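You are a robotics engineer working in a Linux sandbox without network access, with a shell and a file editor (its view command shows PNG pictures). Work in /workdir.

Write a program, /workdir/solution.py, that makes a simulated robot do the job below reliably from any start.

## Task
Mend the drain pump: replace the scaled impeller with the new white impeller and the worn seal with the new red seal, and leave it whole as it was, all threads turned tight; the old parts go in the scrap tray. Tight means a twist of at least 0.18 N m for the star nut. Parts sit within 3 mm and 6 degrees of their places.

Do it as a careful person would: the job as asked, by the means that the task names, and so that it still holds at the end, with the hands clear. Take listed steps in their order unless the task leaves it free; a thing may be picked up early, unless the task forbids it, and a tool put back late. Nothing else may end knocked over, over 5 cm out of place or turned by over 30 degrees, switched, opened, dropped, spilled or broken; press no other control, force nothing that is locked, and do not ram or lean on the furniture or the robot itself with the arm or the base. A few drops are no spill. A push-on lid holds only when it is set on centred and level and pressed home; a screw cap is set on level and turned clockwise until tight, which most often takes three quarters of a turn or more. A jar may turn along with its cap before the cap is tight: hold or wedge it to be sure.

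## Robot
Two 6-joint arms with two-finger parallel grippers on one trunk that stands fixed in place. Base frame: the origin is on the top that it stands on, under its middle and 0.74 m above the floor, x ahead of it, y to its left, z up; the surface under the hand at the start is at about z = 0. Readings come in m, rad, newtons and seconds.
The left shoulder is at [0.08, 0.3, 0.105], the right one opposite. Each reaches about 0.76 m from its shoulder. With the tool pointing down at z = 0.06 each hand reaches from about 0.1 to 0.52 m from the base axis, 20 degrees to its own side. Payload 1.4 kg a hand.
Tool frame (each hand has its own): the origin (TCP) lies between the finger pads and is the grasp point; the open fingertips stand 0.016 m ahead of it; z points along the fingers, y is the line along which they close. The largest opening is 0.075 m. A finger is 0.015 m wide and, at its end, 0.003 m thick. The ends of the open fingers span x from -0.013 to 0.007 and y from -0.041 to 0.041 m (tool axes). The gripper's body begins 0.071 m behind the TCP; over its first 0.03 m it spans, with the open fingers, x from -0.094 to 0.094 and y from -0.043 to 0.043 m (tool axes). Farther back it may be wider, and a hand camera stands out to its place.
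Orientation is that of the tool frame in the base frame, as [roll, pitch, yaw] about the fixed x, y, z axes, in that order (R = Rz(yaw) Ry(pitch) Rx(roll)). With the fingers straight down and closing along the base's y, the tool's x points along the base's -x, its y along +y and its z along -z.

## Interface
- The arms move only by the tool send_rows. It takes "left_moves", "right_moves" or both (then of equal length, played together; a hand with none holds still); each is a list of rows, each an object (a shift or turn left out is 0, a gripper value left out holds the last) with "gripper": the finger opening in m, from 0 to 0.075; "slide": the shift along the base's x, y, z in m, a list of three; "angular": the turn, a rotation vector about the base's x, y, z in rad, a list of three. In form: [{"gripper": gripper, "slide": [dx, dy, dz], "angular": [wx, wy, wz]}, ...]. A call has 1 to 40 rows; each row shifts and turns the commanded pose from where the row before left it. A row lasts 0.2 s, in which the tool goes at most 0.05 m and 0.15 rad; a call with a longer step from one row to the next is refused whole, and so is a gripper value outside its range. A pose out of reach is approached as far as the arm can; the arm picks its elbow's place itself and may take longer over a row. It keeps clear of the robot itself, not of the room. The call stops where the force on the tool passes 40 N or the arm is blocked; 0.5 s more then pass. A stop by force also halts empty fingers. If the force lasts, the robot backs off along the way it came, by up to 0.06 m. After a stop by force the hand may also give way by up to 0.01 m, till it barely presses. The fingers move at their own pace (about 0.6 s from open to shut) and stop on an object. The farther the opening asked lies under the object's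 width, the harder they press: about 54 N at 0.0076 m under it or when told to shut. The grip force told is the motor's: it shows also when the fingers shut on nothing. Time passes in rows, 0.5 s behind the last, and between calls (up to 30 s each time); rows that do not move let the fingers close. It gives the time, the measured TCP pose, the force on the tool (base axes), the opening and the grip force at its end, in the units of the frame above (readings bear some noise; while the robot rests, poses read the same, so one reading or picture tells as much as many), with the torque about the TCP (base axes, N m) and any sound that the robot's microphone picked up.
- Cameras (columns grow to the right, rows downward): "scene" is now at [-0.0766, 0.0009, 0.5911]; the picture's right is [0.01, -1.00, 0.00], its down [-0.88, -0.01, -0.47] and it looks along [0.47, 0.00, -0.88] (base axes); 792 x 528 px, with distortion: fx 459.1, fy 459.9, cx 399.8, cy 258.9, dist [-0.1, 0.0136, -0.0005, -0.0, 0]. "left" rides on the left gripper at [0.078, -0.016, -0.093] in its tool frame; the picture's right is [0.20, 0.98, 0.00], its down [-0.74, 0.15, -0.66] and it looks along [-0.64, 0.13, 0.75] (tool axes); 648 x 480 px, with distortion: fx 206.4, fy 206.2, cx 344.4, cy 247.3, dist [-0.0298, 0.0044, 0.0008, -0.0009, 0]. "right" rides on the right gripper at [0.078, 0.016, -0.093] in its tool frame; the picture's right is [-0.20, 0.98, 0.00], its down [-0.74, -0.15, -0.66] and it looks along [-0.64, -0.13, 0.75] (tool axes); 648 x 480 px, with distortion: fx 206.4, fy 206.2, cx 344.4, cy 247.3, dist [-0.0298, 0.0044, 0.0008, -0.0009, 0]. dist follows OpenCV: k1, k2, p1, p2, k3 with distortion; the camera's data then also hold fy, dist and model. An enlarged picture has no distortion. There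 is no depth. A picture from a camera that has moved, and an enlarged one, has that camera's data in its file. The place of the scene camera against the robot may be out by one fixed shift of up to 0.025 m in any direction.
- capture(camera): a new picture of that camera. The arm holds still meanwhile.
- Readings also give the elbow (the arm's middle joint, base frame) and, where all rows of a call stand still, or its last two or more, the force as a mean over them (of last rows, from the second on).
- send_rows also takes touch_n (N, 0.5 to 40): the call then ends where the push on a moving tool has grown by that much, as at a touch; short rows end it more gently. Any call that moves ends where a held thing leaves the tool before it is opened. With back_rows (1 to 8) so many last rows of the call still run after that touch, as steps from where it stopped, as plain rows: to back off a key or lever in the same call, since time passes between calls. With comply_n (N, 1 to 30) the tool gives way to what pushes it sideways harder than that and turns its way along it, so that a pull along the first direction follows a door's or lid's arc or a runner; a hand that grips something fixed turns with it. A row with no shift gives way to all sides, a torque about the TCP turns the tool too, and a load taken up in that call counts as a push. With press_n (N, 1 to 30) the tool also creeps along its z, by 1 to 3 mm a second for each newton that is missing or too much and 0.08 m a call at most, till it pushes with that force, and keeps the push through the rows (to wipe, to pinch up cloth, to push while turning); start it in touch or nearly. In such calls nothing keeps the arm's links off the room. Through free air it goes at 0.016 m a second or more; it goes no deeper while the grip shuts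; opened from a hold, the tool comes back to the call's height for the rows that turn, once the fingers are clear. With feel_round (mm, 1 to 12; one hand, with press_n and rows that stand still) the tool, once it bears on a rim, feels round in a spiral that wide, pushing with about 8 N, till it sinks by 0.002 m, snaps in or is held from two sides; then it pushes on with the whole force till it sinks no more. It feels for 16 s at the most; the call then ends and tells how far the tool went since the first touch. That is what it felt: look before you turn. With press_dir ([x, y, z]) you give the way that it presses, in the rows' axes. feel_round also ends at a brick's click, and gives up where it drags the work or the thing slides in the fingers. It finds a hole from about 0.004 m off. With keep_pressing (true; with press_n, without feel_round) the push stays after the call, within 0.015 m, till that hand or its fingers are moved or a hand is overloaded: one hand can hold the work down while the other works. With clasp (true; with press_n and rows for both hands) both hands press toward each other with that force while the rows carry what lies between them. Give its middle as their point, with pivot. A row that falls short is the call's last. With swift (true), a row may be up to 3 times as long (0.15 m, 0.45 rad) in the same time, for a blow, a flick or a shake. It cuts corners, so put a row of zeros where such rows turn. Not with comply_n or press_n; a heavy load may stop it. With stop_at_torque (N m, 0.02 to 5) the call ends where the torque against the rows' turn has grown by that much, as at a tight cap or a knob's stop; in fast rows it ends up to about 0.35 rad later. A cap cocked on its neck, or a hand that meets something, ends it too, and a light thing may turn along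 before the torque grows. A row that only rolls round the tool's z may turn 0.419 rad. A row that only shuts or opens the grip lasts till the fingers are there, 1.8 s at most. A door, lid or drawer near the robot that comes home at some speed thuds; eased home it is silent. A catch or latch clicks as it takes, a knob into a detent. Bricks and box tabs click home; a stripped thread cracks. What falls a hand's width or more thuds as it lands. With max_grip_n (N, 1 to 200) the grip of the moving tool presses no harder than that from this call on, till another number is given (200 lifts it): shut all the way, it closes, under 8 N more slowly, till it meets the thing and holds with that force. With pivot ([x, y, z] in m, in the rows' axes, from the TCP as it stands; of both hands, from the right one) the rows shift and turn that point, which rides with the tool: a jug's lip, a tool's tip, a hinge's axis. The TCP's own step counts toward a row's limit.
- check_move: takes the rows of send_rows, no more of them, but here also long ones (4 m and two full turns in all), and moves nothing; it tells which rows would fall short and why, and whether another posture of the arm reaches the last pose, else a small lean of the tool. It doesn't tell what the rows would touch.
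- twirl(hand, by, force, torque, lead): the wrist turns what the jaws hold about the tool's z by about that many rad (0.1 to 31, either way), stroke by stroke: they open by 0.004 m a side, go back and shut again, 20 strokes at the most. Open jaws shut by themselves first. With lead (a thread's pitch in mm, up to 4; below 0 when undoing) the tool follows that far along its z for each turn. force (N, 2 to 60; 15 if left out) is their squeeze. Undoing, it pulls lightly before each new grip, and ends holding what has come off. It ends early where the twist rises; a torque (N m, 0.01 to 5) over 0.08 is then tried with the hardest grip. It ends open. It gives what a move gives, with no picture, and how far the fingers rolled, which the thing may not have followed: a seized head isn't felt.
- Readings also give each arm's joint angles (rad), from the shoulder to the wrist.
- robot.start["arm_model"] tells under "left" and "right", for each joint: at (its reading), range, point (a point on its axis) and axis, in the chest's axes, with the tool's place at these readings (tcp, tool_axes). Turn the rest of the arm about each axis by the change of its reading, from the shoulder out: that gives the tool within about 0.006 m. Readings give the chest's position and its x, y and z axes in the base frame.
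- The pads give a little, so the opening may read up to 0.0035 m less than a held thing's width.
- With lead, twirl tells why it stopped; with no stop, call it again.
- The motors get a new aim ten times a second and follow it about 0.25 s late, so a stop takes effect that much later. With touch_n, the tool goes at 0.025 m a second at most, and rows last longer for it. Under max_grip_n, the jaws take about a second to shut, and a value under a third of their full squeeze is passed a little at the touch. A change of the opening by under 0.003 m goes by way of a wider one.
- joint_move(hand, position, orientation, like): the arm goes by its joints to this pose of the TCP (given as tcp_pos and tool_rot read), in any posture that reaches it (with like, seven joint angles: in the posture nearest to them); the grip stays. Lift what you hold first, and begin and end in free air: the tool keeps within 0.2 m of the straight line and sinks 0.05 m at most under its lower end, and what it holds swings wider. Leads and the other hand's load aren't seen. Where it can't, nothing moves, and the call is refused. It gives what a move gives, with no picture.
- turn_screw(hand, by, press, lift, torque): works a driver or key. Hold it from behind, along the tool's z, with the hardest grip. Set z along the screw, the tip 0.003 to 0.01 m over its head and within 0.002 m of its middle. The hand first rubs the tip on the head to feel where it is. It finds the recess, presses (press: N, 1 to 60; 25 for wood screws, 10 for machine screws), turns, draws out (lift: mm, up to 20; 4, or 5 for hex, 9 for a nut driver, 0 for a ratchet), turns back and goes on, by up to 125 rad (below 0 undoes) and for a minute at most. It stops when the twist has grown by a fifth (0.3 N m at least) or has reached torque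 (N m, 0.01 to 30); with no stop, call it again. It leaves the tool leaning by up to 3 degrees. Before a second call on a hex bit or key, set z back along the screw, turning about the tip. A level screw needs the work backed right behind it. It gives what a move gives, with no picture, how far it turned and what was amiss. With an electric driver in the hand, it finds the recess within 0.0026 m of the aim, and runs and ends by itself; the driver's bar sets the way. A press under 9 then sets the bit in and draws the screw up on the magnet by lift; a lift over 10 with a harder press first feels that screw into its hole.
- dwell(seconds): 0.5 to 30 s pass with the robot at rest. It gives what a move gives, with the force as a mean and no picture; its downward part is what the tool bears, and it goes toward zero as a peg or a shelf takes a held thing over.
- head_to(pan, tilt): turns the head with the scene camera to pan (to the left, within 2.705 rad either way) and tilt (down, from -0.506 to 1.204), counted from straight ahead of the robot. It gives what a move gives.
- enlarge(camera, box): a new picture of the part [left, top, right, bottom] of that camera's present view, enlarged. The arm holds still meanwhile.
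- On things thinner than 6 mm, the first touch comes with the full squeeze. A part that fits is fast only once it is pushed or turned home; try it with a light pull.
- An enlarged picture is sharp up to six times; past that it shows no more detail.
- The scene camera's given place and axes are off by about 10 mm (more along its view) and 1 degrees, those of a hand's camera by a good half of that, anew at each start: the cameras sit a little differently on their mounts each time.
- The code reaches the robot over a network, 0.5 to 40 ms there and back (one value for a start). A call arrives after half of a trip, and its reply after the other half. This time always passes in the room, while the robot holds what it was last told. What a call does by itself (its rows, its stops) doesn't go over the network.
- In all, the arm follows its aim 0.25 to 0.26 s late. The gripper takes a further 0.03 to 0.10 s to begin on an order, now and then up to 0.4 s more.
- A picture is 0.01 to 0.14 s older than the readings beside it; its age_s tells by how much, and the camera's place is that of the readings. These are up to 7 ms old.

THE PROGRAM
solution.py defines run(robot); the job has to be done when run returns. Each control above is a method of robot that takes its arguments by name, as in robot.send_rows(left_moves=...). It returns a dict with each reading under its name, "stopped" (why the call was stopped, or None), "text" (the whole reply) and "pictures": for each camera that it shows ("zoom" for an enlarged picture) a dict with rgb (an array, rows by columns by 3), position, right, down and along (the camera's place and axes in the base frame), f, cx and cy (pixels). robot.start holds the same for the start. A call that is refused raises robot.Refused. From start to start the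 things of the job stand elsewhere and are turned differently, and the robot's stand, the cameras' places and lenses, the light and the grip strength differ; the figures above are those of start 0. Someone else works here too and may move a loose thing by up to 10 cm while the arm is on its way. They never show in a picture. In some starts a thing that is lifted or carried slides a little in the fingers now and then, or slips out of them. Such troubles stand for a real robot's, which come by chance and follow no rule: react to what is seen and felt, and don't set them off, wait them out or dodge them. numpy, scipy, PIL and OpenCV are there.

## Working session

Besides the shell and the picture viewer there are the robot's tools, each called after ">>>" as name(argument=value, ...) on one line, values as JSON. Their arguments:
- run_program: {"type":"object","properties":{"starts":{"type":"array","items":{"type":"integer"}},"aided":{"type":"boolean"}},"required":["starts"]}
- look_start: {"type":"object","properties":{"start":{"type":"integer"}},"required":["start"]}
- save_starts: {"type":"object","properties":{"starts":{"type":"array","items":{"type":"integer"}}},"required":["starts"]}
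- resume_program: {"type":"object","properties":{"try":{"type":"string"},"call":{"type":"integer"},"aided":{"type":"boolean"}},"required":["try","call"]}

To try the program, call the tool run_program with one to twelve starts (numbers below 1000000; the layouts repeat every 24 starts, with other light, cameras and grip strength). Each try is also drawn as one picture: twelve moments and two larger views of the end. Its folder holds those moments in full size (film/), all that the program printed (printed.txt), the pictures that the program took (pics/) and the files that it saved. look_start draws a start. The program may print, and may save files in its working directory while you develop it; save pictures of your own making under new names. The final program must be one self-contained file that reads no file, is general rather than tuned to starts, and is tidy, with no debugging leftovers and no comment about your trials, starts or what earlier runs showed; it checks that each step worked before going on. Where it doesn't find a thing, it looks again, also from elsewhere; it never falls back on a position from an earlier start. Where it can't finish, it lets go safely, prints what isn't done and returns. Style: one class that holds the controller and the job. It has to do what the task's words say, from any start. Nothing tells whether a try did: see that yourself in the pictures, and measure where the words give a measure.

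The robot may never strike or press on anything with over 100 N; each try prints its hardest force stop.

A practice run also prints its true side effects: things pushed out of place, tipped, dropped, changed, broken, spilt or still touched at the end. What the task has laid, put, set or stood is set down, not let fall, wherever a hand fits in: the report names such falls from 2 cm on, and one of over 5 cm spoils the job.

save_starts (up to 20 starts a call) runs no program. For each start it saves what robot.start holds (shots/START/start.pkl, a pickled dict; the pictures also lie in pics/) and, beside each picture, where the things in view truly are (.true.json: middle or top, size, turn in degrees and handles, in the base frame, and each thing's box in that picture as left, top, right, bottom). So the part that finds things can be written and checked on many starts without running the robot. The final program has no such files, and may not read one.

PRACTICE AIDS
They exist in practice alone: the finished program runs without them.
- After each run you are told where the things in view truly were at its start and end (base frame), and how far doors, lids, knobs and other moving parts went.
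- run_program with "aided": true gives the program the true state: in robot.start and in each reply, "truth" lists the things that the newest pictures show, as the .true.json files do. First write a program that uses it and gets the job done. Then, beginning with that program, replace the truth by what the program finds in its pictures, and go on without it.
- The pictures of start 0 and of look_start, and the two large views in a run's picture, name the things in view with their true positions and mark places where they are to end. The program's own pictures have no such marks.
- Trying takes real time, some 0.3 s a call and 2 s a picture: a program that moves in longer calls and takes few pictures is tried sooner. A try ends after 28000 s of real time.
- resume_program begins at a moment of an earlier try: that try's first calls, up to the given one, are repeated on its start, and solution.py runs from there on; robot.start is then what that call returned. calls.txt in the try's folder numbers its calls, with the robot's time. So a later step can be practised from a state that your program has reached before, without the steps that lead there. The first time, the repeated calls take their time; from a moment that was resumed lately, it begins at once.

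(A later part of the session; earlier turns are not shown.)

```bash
        """Whether the arm can visit these poses in turn without meeting the robot itself."""
        steps = []
        for start, goal in zip([self.to_true(hand, self.command[hand])] + stops, stops):
            steps += self.route(hand, start, goal)[::-1][::3 * len(stops)][::-1]
        reply = self.robot.check_move(**{hand + "_moves": self.rows(hand, steps[:40])[0]})
        self.note("allowed", reply["text"][:150]) if "short" in reply["text"] else None  #D
        return "fall short" not in reply["text"]

    def perch(self, hand, outward, radius=250.0, lean=0.25):
        """A pose above the table, at a bearing that is counted away from the other arm."""
        arm = self.arms[hand]
        angle = outward if hand == "left" else -outward
        position = arm["points"][0, :2] + radius * np.array([np.cos(angle), np.sin(angle)])
        return tool_at(arm, np.r_[position, TRAVEL_HEIGHT], (0, -lean, 0))

    def rest(self):
        self.travel(self.perch(self.hand, 1.0), 75)

    def use(self, hand):
        """Put the arm that worked last aside and get this one ready."""
        if self.hand not in (None, hand):
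            self.rest()
        self.hand = hand
        if hand not in self.eye:
            self.calibrate()

    # ------------------------------------------------------------ seeing

    def picture(self, camera, window=None, tag=""):
        window = [0, 0, *self.lenses[camera]["size"]] if window is None else window
        self.robot.tag = tag  #D
        view = view_of(self.robot.enlarge(camera=camera, box=[int(edge) for edge in window])["pictures"]["zoom"])
        if camera not in self.table:
            self.table[camera] = table_tint(view["rgb"])
        view["table"], view["fingers"] = self.table[camera], []
        if camera == "scene":
            view["camera"] = view["camera"] @ self.scene_fix
        elif camera in self.eye:
            view["camera"] = self.tool() @ inverse(self.eye[camera])
            view["fingers"] = [(finger_solids(self.width()), self.eye[camera])]
        return view

    def close_up(self, camera, points, tag=""):
        """An enlarged picture of the part of a camera's view that holds these points, given in its own frame."""
        lens = self.lenses[camera]
        size, points = np.array(lens["size"]), points[points[:, 2] > 20]
        if len(points) == 0:
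            return self.picture(camera, None, tag)
        pixels = (points[:, :2] / points[:, 2:] * lens["f"] + (lens["cx"], lens["cy"])).clip(0, size)
        half = size * np.clip(((np.ptp(pixels, axis=0) + 24) / size).max(), 0.22, 1) / 2
        middle = ((pixels.min(0) + pixels.max(0)) / 2).clip(half, size - half)
        return self.picture(camera, np.r_[middle - half, middle + half], tag)

    def look_at(self, points, tag=""):
        return self.close_up(self.hand, apply(self.eye[self.hand] @ inverse(self.tool()), points), tag)

    def hiders(self, view, but, camera=None):
        """All that may hide a thing in a picture, as solids with their poses in the camera's frame."""
        into = inverse(view["camera"] if camera is None else camera)
        others = [(PARTS[name][0]["solids"], into @ self.where[name]) for name in self.fitted if name != but]
        if but != "pump":
            others.append((PUMP["solids"], into @ self.pump))
        if self.held not in (None, but) and view["fingers"]:
            others.append((PARTS[self.held][0]["solids"], self.eye[self.hand] @ self.grasp))
        return others + view["fingers"]

    def calibrate(self):
        """Find where the hand's camera truly sits, by the fingers, and how far the arm is off, by the pump."""
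        hand, arm = self.hand, self.arms[self.hand]
        toward = bearing(arm, self.pump[:3, 3]) * (1 if hand == "left" else -1)
        for outward in (toward + 0.7, toward + 1.2, 1.0, 0.0):
            self.travel(self.perch(hand, outward, 220, 0.2), 75)
            view = self.picture(hand, [170, 170, 540, 444], "finger")
            fingers, given = finger_shape(hand, self.width()), inverse(view["camera"]) @ self.reckoned(hand)
            edges = visible_edges(view, fingers, given, ())
            steps = np.arange(-15, 15.1, 1.5)
            shifts = np.stack(np.meshgrid(steps, steps, steps), -1).reshape(-1, 3)
            support = edge_support(view, project(view, apply(given, edges[:, None, :3] + shifts)),
                                   drawn(view, edges, given)[1], 3.0)
            guesses = [given @ pose(shifts[k]) for k in np.argsort(-support)[:5]]
            eye, share, _ = best_fit(view, fingers, guesses, (), [10] * 3 + [0.005] * 3)
            self.note("eye", share, twist_of(inverse(given) @ eye))  #D
            if share > 0.75:
                break
        else:
            raise RuntimeError(f"the {hand} camera does not show its fingers")
        self.eye[hand] = eye
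        reach, sightings = np.linalg.norm(self.pump[:2, 3] - arm["points"][0, :2]), 0
        for short, roll in ((30, 0.0), (-20, 0.9), (-20, -0.9), (60, 0.0), (0, 0.0)):
            self.travel(self.perch(hand, toward, max(reach - short, 170), 0.15) @ upright((0, 0, 0), roll))
            view = self.picture(hand, tag="calib")
            if self.sight_pump(view, lost=sightings == 0):
                self.map_table(view)
                sightings += 1
            if sightings == 3:
                return
        raise RuntimeError(f"the {hand} camera does not find the pump")

    def sight_pump(self, view, lost=False):
        """Place the camera by the pump in its picture, and learn from that how far the arm is off."""
        hand, arm, error = self.hand, self.arms[self.hand], self.error[self.hand]
        placed = inverse(view["camera"]) @ self.pump
        spread, share = [20] * 3 + [0.06] * 3, 0
        for span in (70,) if lost else (0, 30):
            others = self.hiders(view, "pump")
            tries = [(z, a) for z in (-10, 0, 10) for a in np.arange(-3, 4) * 0.04] if lost else [(0, 0)]
            guesses = [placed @ upright((0, 0, z), a) for z, a in tries]
            fit = best_fit(view, PUMP, slide(view, PUMP, guesses, others, span, 6) if span else guesses, others, spread)
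            if fit[1] > 0:
                others = self.hiders(view, "pump", self.pump @ inverse(fit[0]))
                seen, share, covariance = refine(view, PUMP, fit[0], others, spread, reaches=(4, 3, 2, 2))
            if share > 0.7:
                break
        if share < 0.6:
            self.note("pump not seen", share)  #D
            return False
        view["camera"] = self.pump @ inverse(seen)
        self.doubt[hand] += np.diag([0.0015] * 6 + [0.5] * 3) ** 2
        joints, before = joints_for(arm, self.reckoned(hand))[0], error.copy()
        for _ in range(2):
            tool, points, axes = forward(arm, joints + error[:6])
            miss = twist_of(inverse(self.pump) @ view["camera"] @ self.eye[hand] @ inverse(pose(error[6:]) @ tool) @ self.pump)
            self.note("pump q%.2f" % share, "miss", miss * [1, 1, 1, 57, 57, 57]) if _ == 0 else None  #D
            jacobian = np.c_[np.r_[np.cross(axes, self.pump[:3, 3] - points), np.eye(3)] @ self.pump[:3, :3],
                             np.r_[axes, np.zeros((3, 3))] @ self.pump[:3, :3]].T
            noise = covariance + np.diag([0.4] * 3 + [0.002] * 3) ** 2
            gain = self.doubt[hand] @ jacobian.T @ np.linalg.inv(jacobian @ self.doubt[hand] @ jacobian.T + noise)
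            error[:] = before + gain @ (miss + jacobian @ (error - before))
        self.doubt[hand] -= gain @ jacobian @ self.doubt[hand]
        return True

    def look_at_pump(self, tag="pump"):
        """A picture of the pump and the fingers, with the camera placed by the pump."""
        points = np.vstack([apply(self.pump, PUMP["curves"][:, :3]), apply(self.tool(), around(32, 0, 8))])
        for view in (lambda: self.look_at(points, tag), lambda: self.picture(self.hand, tag=tag)):
            view = view()
            if self.sight_pump(view):
                return view
        raise LookupError("the pump is not in sight")

    def sight_part(self, view, name, expected, spread, span=0):
        """Fit a part near its expected pose; gives its pose and the share of its edges that were met."""
        part, others = PARTS[name][0], self.hiders(view, name)
        placed = inverse(view["camera"]) @ expected
        guesses = [placed @ upright((0, 0, 0), a) for a in (np.arange(4) * np.pi / 12 if part is NUT else [0])]
        if span:
            guesses += slide(view, part, [guess @ pose((0, 0, z)) for guess in guesses for z in (-5, 0, 5)], others, span, 4)
        spread = [spread[0]] * 2 + [spread[1]] + [spread[2]] * 2 + [1.0 if part is NUT else 0.1]
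        placed, share, _ = best_fit(view, part, guesses, others, spread, placed)
        return view["camera"] @ placed, share

    def sight_held(self, view):
        """Measure how the part sits in the fingers; gives its pose."""
        tool = view["camera"] @ self.eye[self.hand]
        seen, share = self.sight_part(view, self.held, tool @ self.grasp, (1.5, 1.5, 0.015))
        if share < 0.6:
            seen, share = self.sight_part(view, self.held, tool @ self.grasp, (6, 6, 0.15), 30)
        self.note("held q%.2f" % share, "moved", twist_of(inverse(self.grasp) @ inverse(tool) @ seen) * [1, 1, 1, 57, 57, 57])  #D
        if share > 0.4:
            self.grasp = inverse(tool) @ seen
        return tool @ self.grasp

    def spot(self, view, name, middle, half):
        """Look for a loose thing by its colours and edges; gives how sure that is, and its pose."""
        part, found = PARTS[name][0], [(0.0, None)]
        level = SPARE_BLOCK_HEIGHT if name == "red seal" else 0.0
        for colours, where in colour_spots(view, part, level, middle, half, 4):
            if colours > 0.35:
                seen, share = self.sight_part(view, name, where, (15, 5, 0.02), 12)
                taken = any(PARTS[other][0] is part and np.linalg.norm(place[:2, 3] - seen[:2, 3]) < 15
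                            for other, place in self.where.items() if other != name)
                if not taken:
                    found.append((colours * share, upright(seen[:3, 3], yaw_of(seen))))
        return max(found, key=lambda item: item[0])

    def map_table(self, view):
        """Mark where a picture shows the bare table."""
        self.free |= colour_at(view, colour_map(view, "table"), patch(MAP_X, MAP_Y, 0).reshape(*self.free.shape, 3)) > 0.5

    def find_pump(self):
        """Place the scene camera by the arms' base plates, then find the pump in its picture."""
        view = self.picture("scene", tag="scene")
        given = inverse(view["camera"])
        guesses = slide(view, STAND, [given @ pose((0, 0, z)) for z in (-25, -12, 0, 12, 25)], (), 40, 3)
        placed, share, _ = best_fit(view, STAND, guesses, (), [20] * 3 + [0.02] * 3)
        self.note("stand", share, twist_of(view["camera"] @ placed))  #D
        view["camera"] = inverse(placed) if share > 0.5 else view["camera"]
        best, dark = (0.0, None), colour_map(view, "dark")
        for _, where in colour_spots(view, PUMP, 0, (200, 0), (250, 600), 8):
            placed = inverse(view["camera"]) @ where
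            others = [(PARTS[name][0]["solids"], placed @ PARTS[name][1]) for name in self.fitted]
            guesses = slide(view, PUMP, [placed @ pose((0, 0, z)) for z in (-20, 0, 20)], others, 8, 1)
            placed, share, _ = best_fit(view, PUMP, guesses, others, (30, 30, 10, 0.015, 0.015, 0.2), placed)
            heads = np.array([apply(view["camera"] @ placed @ PARTS[name][1], NUT["marks"]) for name in NUTS])
            best = max(best, (share * colour_at(view, dark, heads).mean(), placed), key=lambda item: item[0])
        if best[0] < 0.35:
            return None
        seen = view["camera"] @ best[1]
        self.pump = upright((*seen[:2, 3], 0), yaw_of(seen))
        self.note("pump", best[0], twist_of(seen) * [1, 1, 1, 57, 57, 57])  #D
        self.where = {name: self.pump @ PARTS[name][1] for name in self.fitted}
        view["camera"] = self.pump @ inverse(best[1])
        self.scene_fix = self.scene_fix @ given @ view["camera"]
        return view

    def views(self):
        """Pictures of the whole table from one place after another."""
        yield self.picture("scene", tag="scene")
        for hand in (self.hand, *(other for other in HANDS if other != self.hand)):
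            self.use(hand)
            for outward, radius in ((-1.0, 220), (-0.1, 200), (0.9, 200), (-0.6, 330), (-1.7, 200), (1.7, 200)):
                self.travel(self.perch(hand, outward, radius), 75)
                yield self.picture(hand, tag="sweep")

    def search(self, names, views):
        """Find loose things anywhere on the table, taking no more pictures than needed."""
        sure = dict.fromkeys(names, 0.0)
        for view in views:
            self.map_table(view)
            for name in names:
                if sure[name] < 0.55:
                    merit, where = self.spot(view, name, (200, 0), (280, 720))
                    self.note("search", name, merit, None if where is None else where[:3, 3])  #D
                    if merit > max(sure[name], 0.3):
                        sure[name], self.where[name] = merit, where
            if min(sure.values()) >= 0.55:
                return
        for name in names:
            if not sure[name]:
                raise RuntimeError(f"the {name} is nowhere to be seen")

    def survey(self):
        """Find the pump, the spares and the tray, and map the table round them."""
        for attempt, pan in enumerate((None, None, 0.5, -0.5)):
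            if pan is not None:
                self.reading.update(self.robot.head_to(pan=pan, tilt=1.05))
            first = self.find_pump()
            for self.hand in HANDS if attempt == 0 else ():
                self.rest()
            if first is not None:
                break
        else:
            raise RuntimeError("the pump is nowhere to be seen")
        self.hand = None
        views = [first, self.picture("scene", tag="scene")]
        self.main = min(HANDS, key=lambda hand: np.linalg.norm(self.arms[hand]["points"][0] - self.pump[:3, 3]))
        self.use(self.main)
        for outward in (0.0, 0.9):
            self.travel(self.perch(self.main, outward, 200))
            views.append(self.picture(self.main, tag="sweep"))
        for view in views:
            self.map_table(view)
        self.search(["white impeller", "red seal", "scrap tray"], (view for some in (views, self.views()) for view in some))
        self.map_tall_things()

    def map_tall_things(self):
        """Whatever is neither table nor a known low thing counts as tall; keeps signed distances from its border."""
        cells = patch(MAP_X, MAP_Y, 0)[:, :2]
        known = (np.abs(cells[:, 0] - 50) < 70) & (np.abs(np.abs(cells[:, 1]) - 300) < 115)
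        for where, radius in [(pose(), 90), (self.pump, 135), (self.where["scrap tray"], 115),
                              (self.where["red seal"], 45), (self.where["white impeller"], 40)]:
            known |= np.linalg.norm(cells - where[:2, 3], axis=1) < radius
        rest = (~self.free & ~known.reshape(self.free.shape) & (MAP_X > -20)[:, None]).astype(np.uint8)
        tall = cv2.morphologyEx(rest, cv2.MORPH_OPEN, cv2.getStructuringElement(cv2.MORPH_ELLIPSE, (23, 23)))
        self.tall = CELL * (cv2.distanceTransform(1 - tall, cv2.DIST_L2, 5) - cv2.distanceTransform(tall, cv2.DIST_L2, 5))

    # ------------------------------------------------------------ planning

    def on_map(self, grid, points):
        return sample(grid, ((points[..., 1::-1] - (MAP_Y[0], MAP_X[0])) / CELL))[..., 0]

    def merit(self, hand, tool, name, rise):
        """How good a tool pose is for handling a part: in reach up to rise above it, and clear of all else."""
        room = self.room(hand, tool)
        room = min(room, self.room(hand, raised(tool, rise))) if room > 0.05 else room
        if room < 0.05:
            return -np.inf
        points = apply(tool, gripper_points(PARTS[name][0]["opening"]))
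        things = [(PARTS[other][0]["solids"], where) for other, where in self.where.items() if other != name]
        gaps = [distance_to(apply(inverse(where), points), solids) for solids, where in things + [(PUMP["solids"], self.pump)]
                if np.linalg.norm(where[:2, 3] - tool[:2, 3]) < 230]
        outside = self.on_map(self.tall, points)
        gaps += [distance_to(points, STAND_SOLIDS) - 10, np.maximum(outside, (points[:, 2] - 95 + 1.5 * outside) / 1.8)]
        gap = np.min(gaps, axis=0)
        crowding = np.log1p(np.exp((8 - gap.clip(-20)) / 4).sum())
        return -4 * crowding + 3 * min(gap.min(), 0) - 1.5 * abs(wrist_of(self.arms[hand], tool)[2]) - 20 * max(0, 0.15 - room)

    def placings(self, hand, name, grasp, goal, rise, any_yaw=False):
        """The ways to bring a part, held thus, to a goal: (merit, tool pose), best first."""
        period = PARTS[name][0]["period"]
        yaws = np.arange(0, 6.2, period if period > 2 and not any_yaw else 0.17)
        tools = [goal @ upright((0, 0, 0), yaw) @ inverse(grasp) for yaw in yaws]
        ways = [(self.merit(hand, tool, name, rise), tool) for tool in tools if abs(wrist_of(self.arms[hand], tool)[2]) < 2.1]
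        return sorted((way for way in ways if np.isfinite(way[0])), key=lambda way: -way[0])

    def rise_for(self, name, at_pump):
        return PARTS[name][0]["entry"] + 8 if at_pump else 30

    def plan_grip(self, name, hands, goal):
        """The hand and tool pose to take a part with, such that it can then be brought to goal (None: anywhere)."""
        part, where, options = PARTS[name][0], self.where[name], []
        rise = self.rise_for(name, name in self.fitted)
        for hand in hands:
            for tilt in (0.0,) if part is NUT else (0.0, 0.1, 0.2, 0.3, 0.4):
                ways = None
                for roll in np.linspace(-2, 2, 25):
                    tool = grip_pose(part, where, bearing(self.arms[hand], where[:3, 3]) + roll, tilt)
                    merit = self.merit(hand, tool, name, rise) - 25 * tilt - 2 * (hand != self.hand)
                    if np.isfinite(merit) and goal is None:
                        options.append((merit, hand, [tool]))
                    elif np.isfinite(merit):
                        if ways is None or part["period"] > 2:
                            ways = self.placings(hand, name, inverse(tool) @ where, goal, self.rise_for(name, name not in self.fitted))
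                        options += [(merit + more, hand, [tool, end]) for more, end in ways[:1]]
        for merit, hand, stops in sorted(options, key=lambda option: -option[0])[:30]:
            if self.allowed(hand, stops[:1]):
                self.note("plan", name, hand, "%.1f" % merit, [wrist_of(self.arms[hand], stop) for stop in stops])  #D
                return hand, stops[0]
        raise RuntimeError(f"the {name} is out of reach")

    def parking_places(self, name):
        """Free places on the table for the held part: (its pose there, tool pose), best first."""
        part, arm = PARTS[name][0], self.arms[self.hand]
        free = self.free.copy()
        cells = patch(MAP_X, MAP_Y, 0)
        for other, where in self.where.items():
            if other != name and other not in self.fitted and "body" in PARTS[other][0]:
                body = apply(where, PARTS[other][0]["body"])[:, 1::-1]
                corners = cv2.convexHull(np.rint((body - (MAP_Y[0], MAP_X[0])) / CELL).astype(np.int32))
                free &= cv2.fillConvexPoly(np.zeros(free.shape, np.uint8), corners, 1) == 0
        space = CELL * cv2.distanceTransform(free.astype(np.uint8), cv2.DIST_L2, 5)
        spots = patch(MAP_X[::3], MAP_Y[::3], 0)
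        reach = np.linalg.norm(spots[:, :2] - arm["points"][0, :2], axis=1)
        spots, reach = (values[(reach > 170) & (reach < 410) & (spots[:, 0] > 60)] for values in (spots, reach))
        options = []
        for yaw in np.arange(0, 6.2, 0.5) if part["period"] > 2 else [0.0]:
            gap = self.on_map(space, spots[:, None] + spun(part["body"], [yaw])).min(1)
            away = np.linalg.norm(spots - self.pump[:3, 3], axis=1)
            score = np.minimum(gap, 30) + 0.2 * np.minimum(gap, 45) - 0.03 * away - 0.04 * np.abs(reach - 280)
            options += [(score[k], spots[k], yaw) for k in np.argsort(-score)[:200] if gap[k] > 10]
        places, tried = [], []
        for score, spot, yaw in sorted(options, key=lambda option: -option[0]):
            if len(places) < 12 and all(np.linalg.norm(spot - s) > 25 or abs(yaw - y) > 0.6 for s, y in tried):
                tried.append((spot, yaw))
                where = upright(spot, yaw)
                ways = self.placings(self.hand, name, self.grasp, where, 30)
                places += [(score + merit, tool @ self.grasp, tool) for merit, tool in ways[:1]]
        return [place[1:] for place in sorted(places, key=lambda place: -place[0])]

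    # ------------------------------------------------------------ taking and putting

    def correct(self, have, want):
        """Move the hand by what lies between a measured pose and the wanted one."""
        self.move(want @ inverse(have) @ self.aim())

    def take_from_pump(self, name, goal):
        part = PARTS[name][0]
        hand, tool = self.plan_grip(name, HANDS if goal is not None else [self.main], goal)
        self.use(hand)
        self.travel(raised(tool, 30), part["opening"])
        self.look_at_pump()
        self.move(tool)
        have = self.look_at_pump()["camera"] @ self.eye[hand]
        if np.linalg.norm(have[:3, 3] - tool[:3, 3]) > 2:
            self.correct(have, tool)
        self.squeeze(name)
        self.lift_off(name, self.rise_for(name, True))

    def lift_off(self, name, rise):
        """Raise the gripped part clear of where it sat and see that it has come along."""
        self.held, self.grasp = name, inverse(self.tool()) @ self.where[name]
        if name in self.fitted:
            self.fitted.remove(name)
        self.move(raised(self.aim(), rise), 4)
        self.check_held()

    def check_held(self):
        part = PARTS[self.held][0]
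        self.sight_held(self.close_up(self.hand, apply(self.eye[self.hand] @ self.grasp, self.extent(part)), "held"))

    def extent(self, part):
        return np.vstack([part["curves"][:, :3], part["rims"][:, :3]])

    def relocate(self, name):
        """Find a loose thing again from above; tells whether it is still about where it was."""
        old = self.where[name]
        merit, where = self.spot(self.picture(self.hand, tag="spot"), name, old[:2, 3], (140, 140))
        self.note("relocate", name, merit, None if where is None else where[:3, 3] - old[:3, 3])  #D
        if merit < 0.3:
            self.search([name], self.views())
            return False
        self.where[name] = where
        return np.linalg.norm(where[:2, 3] - old[:2, 3]) < 20 and abs(yaw_of(nearest_turn(PARTS[name][0], old, where) @ inverse(where))) < 0.3

    def take_from_table(self, name):
        part, seat = PARTS[name]
        for _ in range(4):
            hand, tool = self.plan_grip(name, HANDS if part in (SEAL, IMPELLER) else [self.main], self.pump @ seat)
            self.use(hand)
            planned = self.where[name]
            self.travel(raised(tool, 70), part["opening"])
            if self.relocate(name):
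                break
        else:
            raise LookupError(f"the {name} does not stay in one place")
        grasp = inverse(tool) @ planned
        for height in (30, 0):
            self.move(self.eased(hand, raised(nearest_turn(part, self.where[name], planned) @ inverse(grasp), height)))
            view = self.look_at(apply(self.where[name], self.extent(part)), "pick")
            seen, share = self.sight_part(view, name, self.where[name], (5, 4, 0.015), 24)
            self.note("pick q%.2f" % share, twist_of(inverse(self.where[name]) @ seen) * [1, 1, 1, 57, 57, 57])  #D
            if share < 0.45:
                raise LookupError(f"the {name} is not where it was")
            self.where[name] = upright(seen[:3, 3], yaw_of(seen))
        want = nearest_turn(part, self.where[name], planned) @ inverse(grasp)
        if np.linalg.norm(want[:3, 3] - self.tool()[:3, 3]) > 1.5:
            self.correct(self.tool(), want)
        self.squeeze(name)
        self.lift_off(name, 30)

    def set_down(self, tool):
        """Lower the held part until it stands, let go and draw back."""
        name = self.held
        self.move(raised(tool, 6))
        for depth in (6, 12, 18):
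            self.move(raised(tool, -depth), 3)
            lag = self.tool()[2, 3] - self.aim()[2, 3]
            if lag > 3.5:
                break
        self.note("set down", name, depth, "lag %.1f" % lag, self.reading[self.hand + "_ft_force"])  #D
        self.move(raised(self.aim(), lag - 1))
        self.where[name] = self.tool() @ self.grasp
        self.release(PARTS[name][0]["opening"])
        self.move(raised(self.aim(), 30))

    def park(self):
        name = self.held
        part = PARTS[name][0]
        for where, tool in self.parking_places(name):
            if not self.allowed(self.hand, [tool]):
                continue
            self.note("park", name, where[:3, 3], wrist_of(self.arms[self.hand], tool))  #D
            self.travel(raised(tool, 60))
            view = self.look_at(apply(where, around(np.abs(part["body"][:, :2]).max() + 30, 0, 8)), "park")
            self.sight_held(view)
            self.set_down(nearest_turn(part, where, tool @ self.grasp) @ inverse(self.grasp))
            view = self.look_at(apply(self.where[name], self.extent(part)), "parked")
            seen, share = self.sight_part(view, name, self.where[name], (5, 4, 0.015), 24)
            self.note("parked q%.2f" % share, seen[:3, 3])  #D
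            if share > 0.45:
                self.where[name] = upright(seen[:3, 3], yaw_of(seen))
            return
        raise RuntimeError(f"there is no free place for the {name}")

    def tray_place(self, name):
        return self.where["scrap tray"] @ pose((30 if name == "worn seal" else -35, 0, 4))

    def scrap(self):
        name = self.held
        for _ in range(3):
            ways = self.placings(self.hand, name, self.grasp, self.tray_place(name), 30)
            tool = next((tool for _, tool in ways[:12] if self.allowed(self.hand, [tool])), None)
            if tool is None:
                raise RuntimeError("the scrap tray is out of reach")
            self.travel(raised(tool, 110))
            before = self.tray_place(name)
            if self.relocate("scrap tray"):
                self.where["scrap tray"] = nearest_turn(TRAY, self.where["scrap tray"], before)
                tool = pose(self.tray_place(name)[:3, 3] - before[:3, 3]) @ tool
                self.move(raised(tool, 30), 15)
                return self.set_down(tool)
        raise RuntimeError("the scrap tray does not stay in one place")

    def off_seat(self, name, seen):
        """How far a part is from its seat: sideways, upward, and the larger of its lean and its wrong turn."""
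        gap = twist_of(inverse(nearest_turn(PARTS[name][0], self.pump @ PARTS[name][1], seen)) @ seen)
        return np.linalg.norm(gap[:2]), gap[2], max(np.linalg.norm(gap[3:5]), abs(gap[5]))

    def line_up(self, height, within):
        """Bring the held part over its seat, by what the pictures show."""
        name = self.held
        part, seat = PARTS[name]
        for attempt in range(7):
            seen = self.sight_held(self.look_at_pump("align"))
            aside, above, askew = self.off_seat(name, seen)
            self.note("line up %.1f" % height, twist_of(inverse(nearest_turn(part, self.pump @ seat, seen)) @ seen) * [1, 1, 1, 57, 57, 57])  #D
            if aside < within * (1 + 0.2 * attempt) and abs(above - height) < 2.5 and askew < 0.015 + 0.003 * attempt:
                break
            self.correct(seen, raised(nearest_turn(part, self.pump @ seat, seen), height))
        return above

    def insert(self, depth):
        """Lower the held part onto the pump until it is no more than depth above its seat."""
        name = self.held
        part, seat = PARTS[name]
        ways = self.placings(self.hand, name, self.grasp, self.pump @ seat, self.rise_for(name, True))
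        if part is NUT:
            ways = [(0, self.on_stud(name, 0, STROKE))]
        if not ways:
            raise RuntimeError(f"the {name} cannot be brought to the pump")
        self.travel(raised(ways[0][1], part["entry"] + 8))
        for _ in range(4):
            above = self.line_up(part["entry"] + 3, 0.7)
            self.move(raised(self.aim(), depth - above - 5), 2)
            for attempt in range(3):
                seen = self.sight_held(self.look_at_pump("seated"))
                aside, above, askew = self.off_seat(name, seen)
                self.note("inserted", name, "aside %.1f above %.1f askew %.1f" % (aside, above, askew * 57), self.reading[self.hand + "_ft_force"])  #D
                if above < depth + 1 and aside < 2:
                    return
                if attempt < 2:
                    self.wiggle(3 + 2 * attempt)
            self.move(raised(self.aim(), self.tool()[2, 3] - self.aim()[2, 3] + part["entry"] + 4 - above), 4)
        raise LookupError(f"the {name} does not go home")

    def wiggle(self, radius):
        """Circle the hand, pressing as it is, so that a part which has caught on an edge slips in."""
        aim = self.aim()
        angles = np.linspace(0, 4 * np.pi, 25)
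        sizes = radius * np.sin(angles / 4)
        self.play([pose((r * np.cos(a), r * np.sin(a), 0)) @ aim @ upright((0, 0, 0), 0.008 * r * np.sin(1.5 * a))
                   for a, r in zip(angles, sizes)])

    def fit(self):
        """Put the held part into its seat, let go and see that it stays there."""
        name = self.held
        part, seat = PARTS[name]
        self.insert(0)
        self.move(pose(self.tool()[:3, 3] - (0, 0, 1), self.aim()[:3, :3]))
        self.release(part["opening"])
        self.fitted.append(name)
        self.where[name] = self.pump @ seat
        self.move(raised(self.aim(), 30))
        seen, share = self.sight_part(self.look_at_pump("fitted"), name, self.where[name], (3, 3, 0.05))
        aside, above, askew = self.off_seat(name, seen)
        self.note("fitted", name, "q%.2f aside %.1f above %.1f askew %.1f" % (share, aside, above, askew * 57))  #D

    # ------------------------------------------------------------ the nuts

    def on_stud(self, name, height, roll):
        """The tool round a nut that is height above its seat."""
        position = (self.pump @ PARTS[name][1])[:3, 3] + (0, 0, NUT["grip"] + height)
        return tool_at(self.arms[self.hand], position, (0, 0, roll))

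    def swing(self, name, height, first, last, count, lead=0.0):
        return [self.on_stud(name, height + lead * (roll - first) / (2 * np.pi), roll)
                for roll in np.linspace(first, last, count + 1)[1:]]

    def pull_frees(self, name, height, roll):
        """Pull lightly at the gripped nut; it stays up if it is off the thread."""
        before = self.tool()[2, 3]
        self.move(self.on_stud(name, height + 9, roll), 3)
        self.note("pull %.1f" % (self.tool()[2, 3] - before), self.reading[self.hand + "_ft_force"])  #D
        if self.tool()[2, 3] - before > 4.5:
            return True
        self.move(self.on_stud(name, height, roll), 3)
        return False

    def unscrew(self, name):
        self.use(self.main)
        self.travel(self.on_stud(name, 30, -STROKE), NUT["opening"])
        self.look_at_pump()
        self.move(self.on_stud(name, 0, -STROKE))
        self.look_at_pump()
        self.move(self.on_stud(name, 0, -STROKE))
        height = 0.0
        for stroke in range(24):
            self.squeeze(name)
            self.play(self.swing(name, height, -STROKE, STROKE, 10 if stroke else 20, PITCH), swift=True)
            height = min(height + PITCH * STROKE / np.pi, 7.0)
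            if stroke >= 8 and self.pull_frees(name, height, STROKE):
                self.where[name] = self.tool() @ pose((0, 0, NUT["grip"]), DOWN)
                return self.lift_off(name, 8)
            self.play([36] + self.swing(name, height, STROKE, -STROKE, 10), swift=True)
        raise RuntimeError(f"the {name} does not come off")

    def screw_on(self):
        name = self.held
        self.insert(6.5)
        height = self.tool()[2, 3] - self.on_stud(name, 0, 0)[2, 3]
        self.note("start height %.1f" % height)  #D
        self.held = None
        self.fitted.append(name)
        self.where[name] = self.pump @ PARTS[name][1]
        height = 6.5
        for stroke in range(16):
            self.squeeze(name)
            stopped = self.play(self.swing(name, height - 2, STROKE, -STROKE, 30, PITCH), stop_at_torque=0.3)
            self.note("stroke", stroke, stopped, "roll %.2f" % wrist_of(self.arms[self.hand], self.tool())[2], self.reading[self.hand + "_ft_force"], self.reading[self.hand + "_moment"], self.reading["text"].split("\n")[-1][:100])  #D
            height = max(height - PITCH * STROKE / np.pi, 0)
            roll = wrist_of(self.arms[self.hand], self.aim())[2]
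            self.play([36] + self.swing(name, height, roll, STROKE, 11), swift=True)
            seen, share = self.sight_part(self.look_at_pump("nut"), name, raised(self.where[name], height), (0.5, 3, 0.03))
            self.note("nut q%.2f" % share, self.off_seat(name, seen))  #D
            if stopped and height < 2:
                break
        self.move(raised(self.aim(), 30))

    # ------------------------------------------------------------ the whole job

    def steps(self):
        yield "look the bench over", self.survey
        for name in NUTS:
            yield f"take off the {name}", lambda: (self.unscrew(name), self.park())
        for name in ("clamp ring", "housing"):
            yield f"take off the {name}", lambda: (self.take_from_pump(name, None), self.park())
        for name in ("worn seal", "scaled impeller"):
            yield f"scrap the {name}", lambda: (self.take_from_pump(name, self.tray_place(name)), self.scrap())
        for name in ("white impeller", "red seal", "housing", "clamp ring"):
            yield f"fit the {name}", lambda: (self.take_from_table(name), self.fit())
        for name in NUTS:
            yield f"tighten the {name}", lambda: (self.take_from_table(name), self.screw_on())
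        yield "clear the hands", self.rest

    def work(self):
        for label, step in self.steps():
            if self.skip(label):  #D
                continue  #D
            step()


def run(robot):
    PumpRepair(robot).work()
E
cat > ../dev/harness.py <<'E'

import pickle, traceback, time
np.set_printoptions(suppress=True, precision=1, linewidth=220, sign=" ")
class Spy:
    def __init__(s, robot): s.__dict__.update(r=robot, start=robot.start, Refused=robot.Refused, log=[], tag="", job=None)
    def __getattr__(s, name):
        def call(**k):
            r = getattr(s.r, name)(**k); j = s.job
            s.log.append(dict(name=name, tag=s.tag, k=k, r={a: b for a, b in r.items() if a not in ("pictures", "truth")},
                pics={c: {a: b for a, b in p.items() if a != "rgb"} for c, p in r.get("pictures", {}).items()},
                job=pickle.dumps(state(j, False)) if r.get("pictures") else None, truth=r.get("truth")))
            return r
        return call
def state(j, full=True):
    d = {k: v for k, v in j.__dict__.items() if k not in ("robot", "out") and (full or k not in ("free", "tall"))}
    d["reading"] = {k: v for k, v in d["reading"].items() if k not in ("pictures", "truth", "arm_model")}
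    return d
class Dev(PumpRepair):
    def note(s, *a): print("%d/%.0f" % (s.base + len(s.robot.log), s.reading["clock"]), *["%.2f" % x if isinstance(x, float) else x for x in a], file=s.out, flush=True)
    def skip(s, label):
        if label in s.past: return True
        s.note("=====", label); s.calls = s.base + len(s.robot.log)
        pickle.dump(state(s), open("cp_%d.pkl" % s.calls, "wb")); s.past.append(label)
        if label == STOP: raise KeyboardInterrupt
def run(robot):
    spy = Spy(robot); t0 = time.time()
    if RESUME:
        j = Dev.__new__(Dev); j.__dict__.update(pickle.load(open(RESUME, "rb"))); j.robot = spy; j.base = j.calls; j.reading.update(robot.start)
    else:
        j = Dev(spy); j.past = []; j.base = 0
    spy.job = j; j.out = open("out.txt", "w")
    try: j.work()
    except KeyboardInterrupt: pass
    except Exception: j.note(traceback.format_exc()); print(traceback.format_exc()[-400:])
    finally:
        j.note("END real %.0f" % (time.time() - t0)); pickle.dump(spy.log, open("log.pkl", "wb")); pickle.dump(state(j), open("end.pkl", "wb"))
E
cat > ../build.py <<'E'
import sys,glob,re
src=''.join(open(f).read() for f in sorted(glob.glob('/workdir/src/[a-e]_*.py')))
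a=dict(x.split('=',1) for x in sys.argv[1:] if '=' in x)
if 'final' in sys.argv:
    src=''.join(l for l in src.splitlines(True) if not l.rstrip().endswith('#D'))
else:
    src+='\nRESUME=%r; STOP=%r\n'%(a.get('resume'),a.get('stop'))+open('/workdir/dev/harness.py').read()
    if 'extra' in a: src+=open(a['extra']).read()
compile(src,'s','exec'); open('/workdir/solution.py','w').write(src)
E
cd ..; sed -i 's/part in (SEAL, IMPELLER)/not part["period"]/' src/e_job.py; python3 build.py "stop=take off the first nut"; python3 -m pyflakes solution.py 2>&1 | head
```

```text
python3.13: No module named pyflakes
```

>>> run_program(starts=[0,20,1])

```text
start 0: the program ran to its end; ended at 37 s after 16 calls; force stops 0; side effects: none; picture: runs/011_start0/film.png
truly, at the start (base frame, m): white impeller middle [0.254, -0.384, 0.027], turned 33.0 degrees; red seal middle [0.315, -0.257, 0.021], turned -66.0 degrees; pump housing middle [0.167, 0.0, 0.091], turned -90.0 degrees; clamp ring middle [0.2, 0.0, 0.097], turned -90.0 degrees; star nut middle [0.243, 0.0, 0.105], turned -90.0 degrees; star nut middle [0.156, 0.05, 0.105], turned -90.0 degrees; star nut middle [0.156, -0.05, 0.105], turned -90.0 degrees; worn seal middle [0.185, 0.0, 0.058], turned -90.0 degrees; scrap top [0.262, 0.326, 0.004], turned -112.0 degrees; scrap tray middle [0.262, 0.326, 0.015], turned -112.0 degrees; spares block middle [0.302, -0.228, 0.011], turned -66.0 degrees; bench meter middle [0.49, -0.46, 0.045], turned -90.0 degrees; second bench meter range knob middle [0.363, -0.521, 0.05], turned to 0.0 degrees (shut 0.0, open 180.0); pump leaflet middle [0.486, 0.123, 0.133], turned -83.0 degrees
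truly, at the end (base frame, m): white impeller middle [0.254, -0.384, 0.027], turned 33.0 degrees; red seal middle [0.315, -0.257, 0.021], turned -66.0 degrees; pump housing middle [0.167, 0.0, 0.091], turned -90.0 degrees; clamp ring middle [0.2, 0.0, 0.097], turned -90.0 degrees; star nut middle [0.243, 0.0, 0.105], turned -90.0 degrees; star nut middle [0.156, 0.05, 0.105], turned -90.0 degrees; star nut middle [0.156, -0.05, 0.105], turned -90.0 degrees; worn seal middle [0.185, 0.0, 0.058], turned -90.0 degrees; scrap top [0.262, 0.326, 0.004], turned -112.0 degrees; second bench meter range knob middle [0.363, -0.521, 0.05], turned to 0.0 degrees (shut 0.0, open 180.0); scrap tray middle [0.262, 0.326, 0.015], turned -112.0 degrees; spares block middle [0.302, -0.228, 0.011], turned -66.0 degrees; bench meter middle [0.49, -0.46, 0.045], turned -90.0 degrees
truly, parts that move: second bench meter range knob turns from 0 (shut) to 180 (open) degrees: 0 at the start, 0 to 0 on the way, 0 at the end

start 20: the program ran to its end; ended at 46 s after 21 calls; force stops 0; side effects: none; picture: runs/011_start20/film.png
truly, at the start (base frame, m): white impeller middle [0.276, 0.155, 0.027], turned -97.0 degrees; red seal middle [0.168, -0.179, 0.021], turned -87.0 degrees; pump housing middle [0.167, 0.15, 0.091], turned -90.0 degrees; clamp ring middle [0.2, 0.15, 0.097], turned -90.0 degrees; star nut middle [0.243, 0.15, 0.105], turned -90.0 degrees; star nut middle [0.156, 0.2, 0.105], turned -90.0 degrees; star nut middle [0.156, 0.1, 0.105], turned -90.0 degrees; scrap top [0.135, 0.499, 0.004], turned -60.0 degrees; second bench meter range knob middle [0.363, -0.371, 0.05], turned to 0.0 degrees (shut 0.0, open 180.0); bench meter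 middle [0.49, -0.31, 0.045], turned -90.0 degrees; pump leaflet middle [0.454, 0.129, 0.133], turned -97.0 degrees; spares block middle [0.166, -0.147, 0.011], turned -87.0 degrees; scrap tray middle [0.135, 0.499, 0.015], turned -60.0 degrees; notebook middle [0.505, -0.594, 0.007], turned -95.0 degrees
truly, at the end (base frame, m): white impeller middle [0.276, 0.155, 0.027], turned -97.0 degrees; red seal middle [0.168, -0.179, 0.021], turned -87.0 degrees; pump housing middle [0.167, 0.15, 0.091], turned -90.0 degrees; clamp ring middle [0.2, 0.15, 0.097], turned -90.0 degrees; star nut middle [0.243, 0.15, 0.105], turned -90.0 degrees; star nut middle [0.156, 0.2, 0.105], turned -90.0 degrees; star nut middle [0.156, 0.1, 0.105], turned -90.0 degrees; worn seal middle [0.185, 0.15, 0.058], turned -90.0 degrees; scrap top [0.135, 0.499, 0.004], turned -60.0 degrees; second bench meter range knob middle [0.363, -0.371, 0.05], turned to 0.0 degrees (shut 0.0, open 180.0); pump leaflet middle [0.454, 0.129, 0.133], turned -97.0 degrees; scrap tray middle [0.135, 0.499, 0.015], turned -60.0 degrees; door lock middle [0.135, -0.745, 0.01], turned -82.0 degrees; notebook middle [0.505, -0.594, 0.007], turned -95.0 degrees; bench meter middle [0.49, -0.31, 0.045], turned -90.0 degrees; spares block middle [0.166, -0.147, 0.011], turned -87.0 degrees
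truly, parts that move: second bench meter range knob turns from 0 (shut) to 180 (open) degrees: 0 at the start, 0 to 0 on the way, 0 at the end

start 1: the program ran to its end; ended at 35 s after 16 calls; force stops 0; side effects: none; picture: runs/011_start1/film.png
truly, at the start (base frame, m): white impeller middle [0.279, -0.328, 0.027], turned 86.0 degrees; red seal middle [0.188, -0.499, 0.021], turned -57.0 degrees; pump housing middle [0.167, -0.15, 0.091], turned -90.0 degrees; clamp ring middle [0.2, -0.15, 0.097], turned -90.0 degrees; star nut middle [0.243, -0.15, 0.105], turned -90.0 degrees; star nut middle [0.156, -0.1, 0.105], turned -90.0 degrees; star nut middle [0.156, -0.2, 0.105], turned -90.0 degrees; scrap top [0.236, 0.103, 0.004], turned -79.0 degrees; spares block middle [0.17, -0.472, 0.011], turned -57.0 degrees; pump leaflet middle [0.45, -0.07, 0.133], turned -94.0 degrees; scrap tray middle [0.236, 0.103, 0.015], turned -79.0 degrees; bench meter middle [0.49, -0.61, 0.045], turned -90.0 degrees; second bench meter range knob middle [0.363, -0.671, 0.05], turned to 0.0 degrees (shut 0.0, open 180.0)
truly, at the end (base frame, m): white impeller middle [0.279, -0.328, 0.027], turned 86.0 degrees; red seal middle [0.188, -0.499, 0.021], turned -57.0 degrees; pump housing middle [0.167, -0.15, 0.091], turned -90.0 degrees; clamp ring middle [0.2, -0.15, 0.097], turned -90.0 degrees; star nut middle [0.243, -0.15, 0.105], turned -90.0 degrees; star nut middle [0.156, -0.1, 0.105], turned -90.0 degrees; star nut middle [0.156, -0.2, 0.105], turned -90.0 degrees; scrap top [0.236, 0.103, 0.004], turned -79.0 degrees; spares block middle [0.17, -0.472, 0.011], turned -57.0 degrees; second bench meter range knob middle [0.363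, -0.671, 0.05], turned to 0.0 degrees (shut 0.0, open 180.0); bench meter middle [0.49, -0.61, 0.045], turned -90.0 degrees; scrap tray middle [0.236, 0.103, 0.015], turned -79.0 degrees
truly, parts that move: second bench meter range knob turns from 0 (shut) to 180 (open) degrees: 0 at the start, 0 to 0 on the way, 0 at the end
```

```bash
cd /workdir; ls runs | tail -8; wc -l src/*.py; for d in runs/011_start*; do echo == $d; cat $d/out.txt; done
```

```text
009_start0
010_start0
010_start10
010_start20
010_start23
011_start0
011_start1
011_start20
  196 src/a_geom.py
  123 src/b_parts.py
  159 src/c_vision.py
   75 src/d_arm.py
  775 src/e_job.py
 1328 total
== runs/011_start0
0/0 ===== look the bench over
1/0 stand 0.83 [-14.8 -31.  -14.2  -0.1   0.   -0. ]
1/0 pump 0.9298546 [185.7  -2.4   0.1   1.3  -0.3   0.1]
6/15 eye 0.97 [-0.7 -2.5 11.3  0.   0.  -0. ]
8/18 pump q0.92 miss [ 2.5  5.4  0.6  0.7 -1.3  2.3]
10/22 pump q0.97 miss [ 0.8 -0.4 -0.1 -0.1 -0.3  0.2]
12/27 pump q0.99 miss [-2.  -0.6 -0.9 -0.2  0.1 -0.1]
16/37 search white impeller 0.4808737 [ 252.9 -381.4   -0.7]
16/37 search red seal 0.61487186 [ 315.1 -257.1   18.1]
16/37 search scrap tray 0.8150006 [ 263.4  327.1    2. ]
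16/37 search white impeller 0.51774395 [ 252.7 -381.4   -0.7]
16/37 search white impeller 0.67704237 [ 257.  -388.8   -2.2]
16/37 ===== take off the first nut
16/37 END real 40
== runs/011_start1
0/0 ===== look the bench over
1/0 stand 0.95 [-9.2 -6.   8.3 -0.   0.  -0. ]
1/0 pump 0.8852459 [ 184.5 -149.7    2.5   -0.3   -0.4   -0.3]
6/14 eye 1.00 [-0.2  4.4  2.1  0.   0.  -0. ]
8/18 pump q0.93 miss [-8.7  4.   0.8  1.   1.4 -1.5]
10/22 pump q0.95 miss [ 0.7 -0.9 -0.1  0.1 -0.6  0.2]
12/27 pump q0.96 miss [-3.   0.  -1.  -0.   0.4 -0.2]
16/35 search white impeller 0.78530985 [ 278.7 -327.7   -0. ]
16/35 search red seal 0.00 None
16/35 search scrap tray 0.8747902 [237.9 105.2  -5.9]
16/35 search red seal 0.00 None
16/35 search red seal 0.66130626 [ 183.7 -500.2   18. ]
16/35 ===== take off the first nut
16/35 END real 38
== runs/011_start20
0/0 ===== look the bench over
1/0 stand 0.94 [-12.    4.6  19.    0.    0.   -0. ]
1/0 pump 0.7916667 [184.6 149.6   4.1  -0.4  -0.7  -0.1]
6/14 eye 0.97 [ 5.3 -2.1 -3.8 -0.   0.   0. ]
8/17 pump q0.90 miss [  2.1 -17.4   2.8  -1.5  -1.7   2.3]
10/21 pump q0.93 miss [-1.8 -0.5 -1.1 -0.7 -0.8  0.2]
12/26 pump q0.98 miss [ 2.3  3.6  0.1 -0.5 -0.5 -0.2]
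16/33 search white impeller 0.16195992 [ 381.2  331.1    0.5]
16/33 search red seal 0.8896203 [ 167.1 -178.4   19.7]
16/33 search scrap tray 0.21078305 [ 135.   495.8    0.5]
16/33 search white impeller 0.24072969 [ 231.4  206.4    0.6]
16/33 search scrap tray 0.22754759 [ 144.4  481.     0.1]
16/33 search white impeller 0.53875256 [277.4 154.8  -1.2]
16/33 search scrap tray 0.41327408 [ 127.   464.3    0.3]
16/33 search white impeller 0.18797538 [ 374.7  293.2    1.1]
16/33 search scrap tray 0.9509752 [ 139.8  496.7    0.4]
17/33 search white impeller 0.23487724 [ 138.1 -452.2    1.7]
19/42 search white impeller 0.4857602 [ 274.   154.2    1. ]
21/46 search white impeller 0.568848 [278.  153.9  -1.7]
21/46 ===== take off the first nut
21/46 END real 51
```

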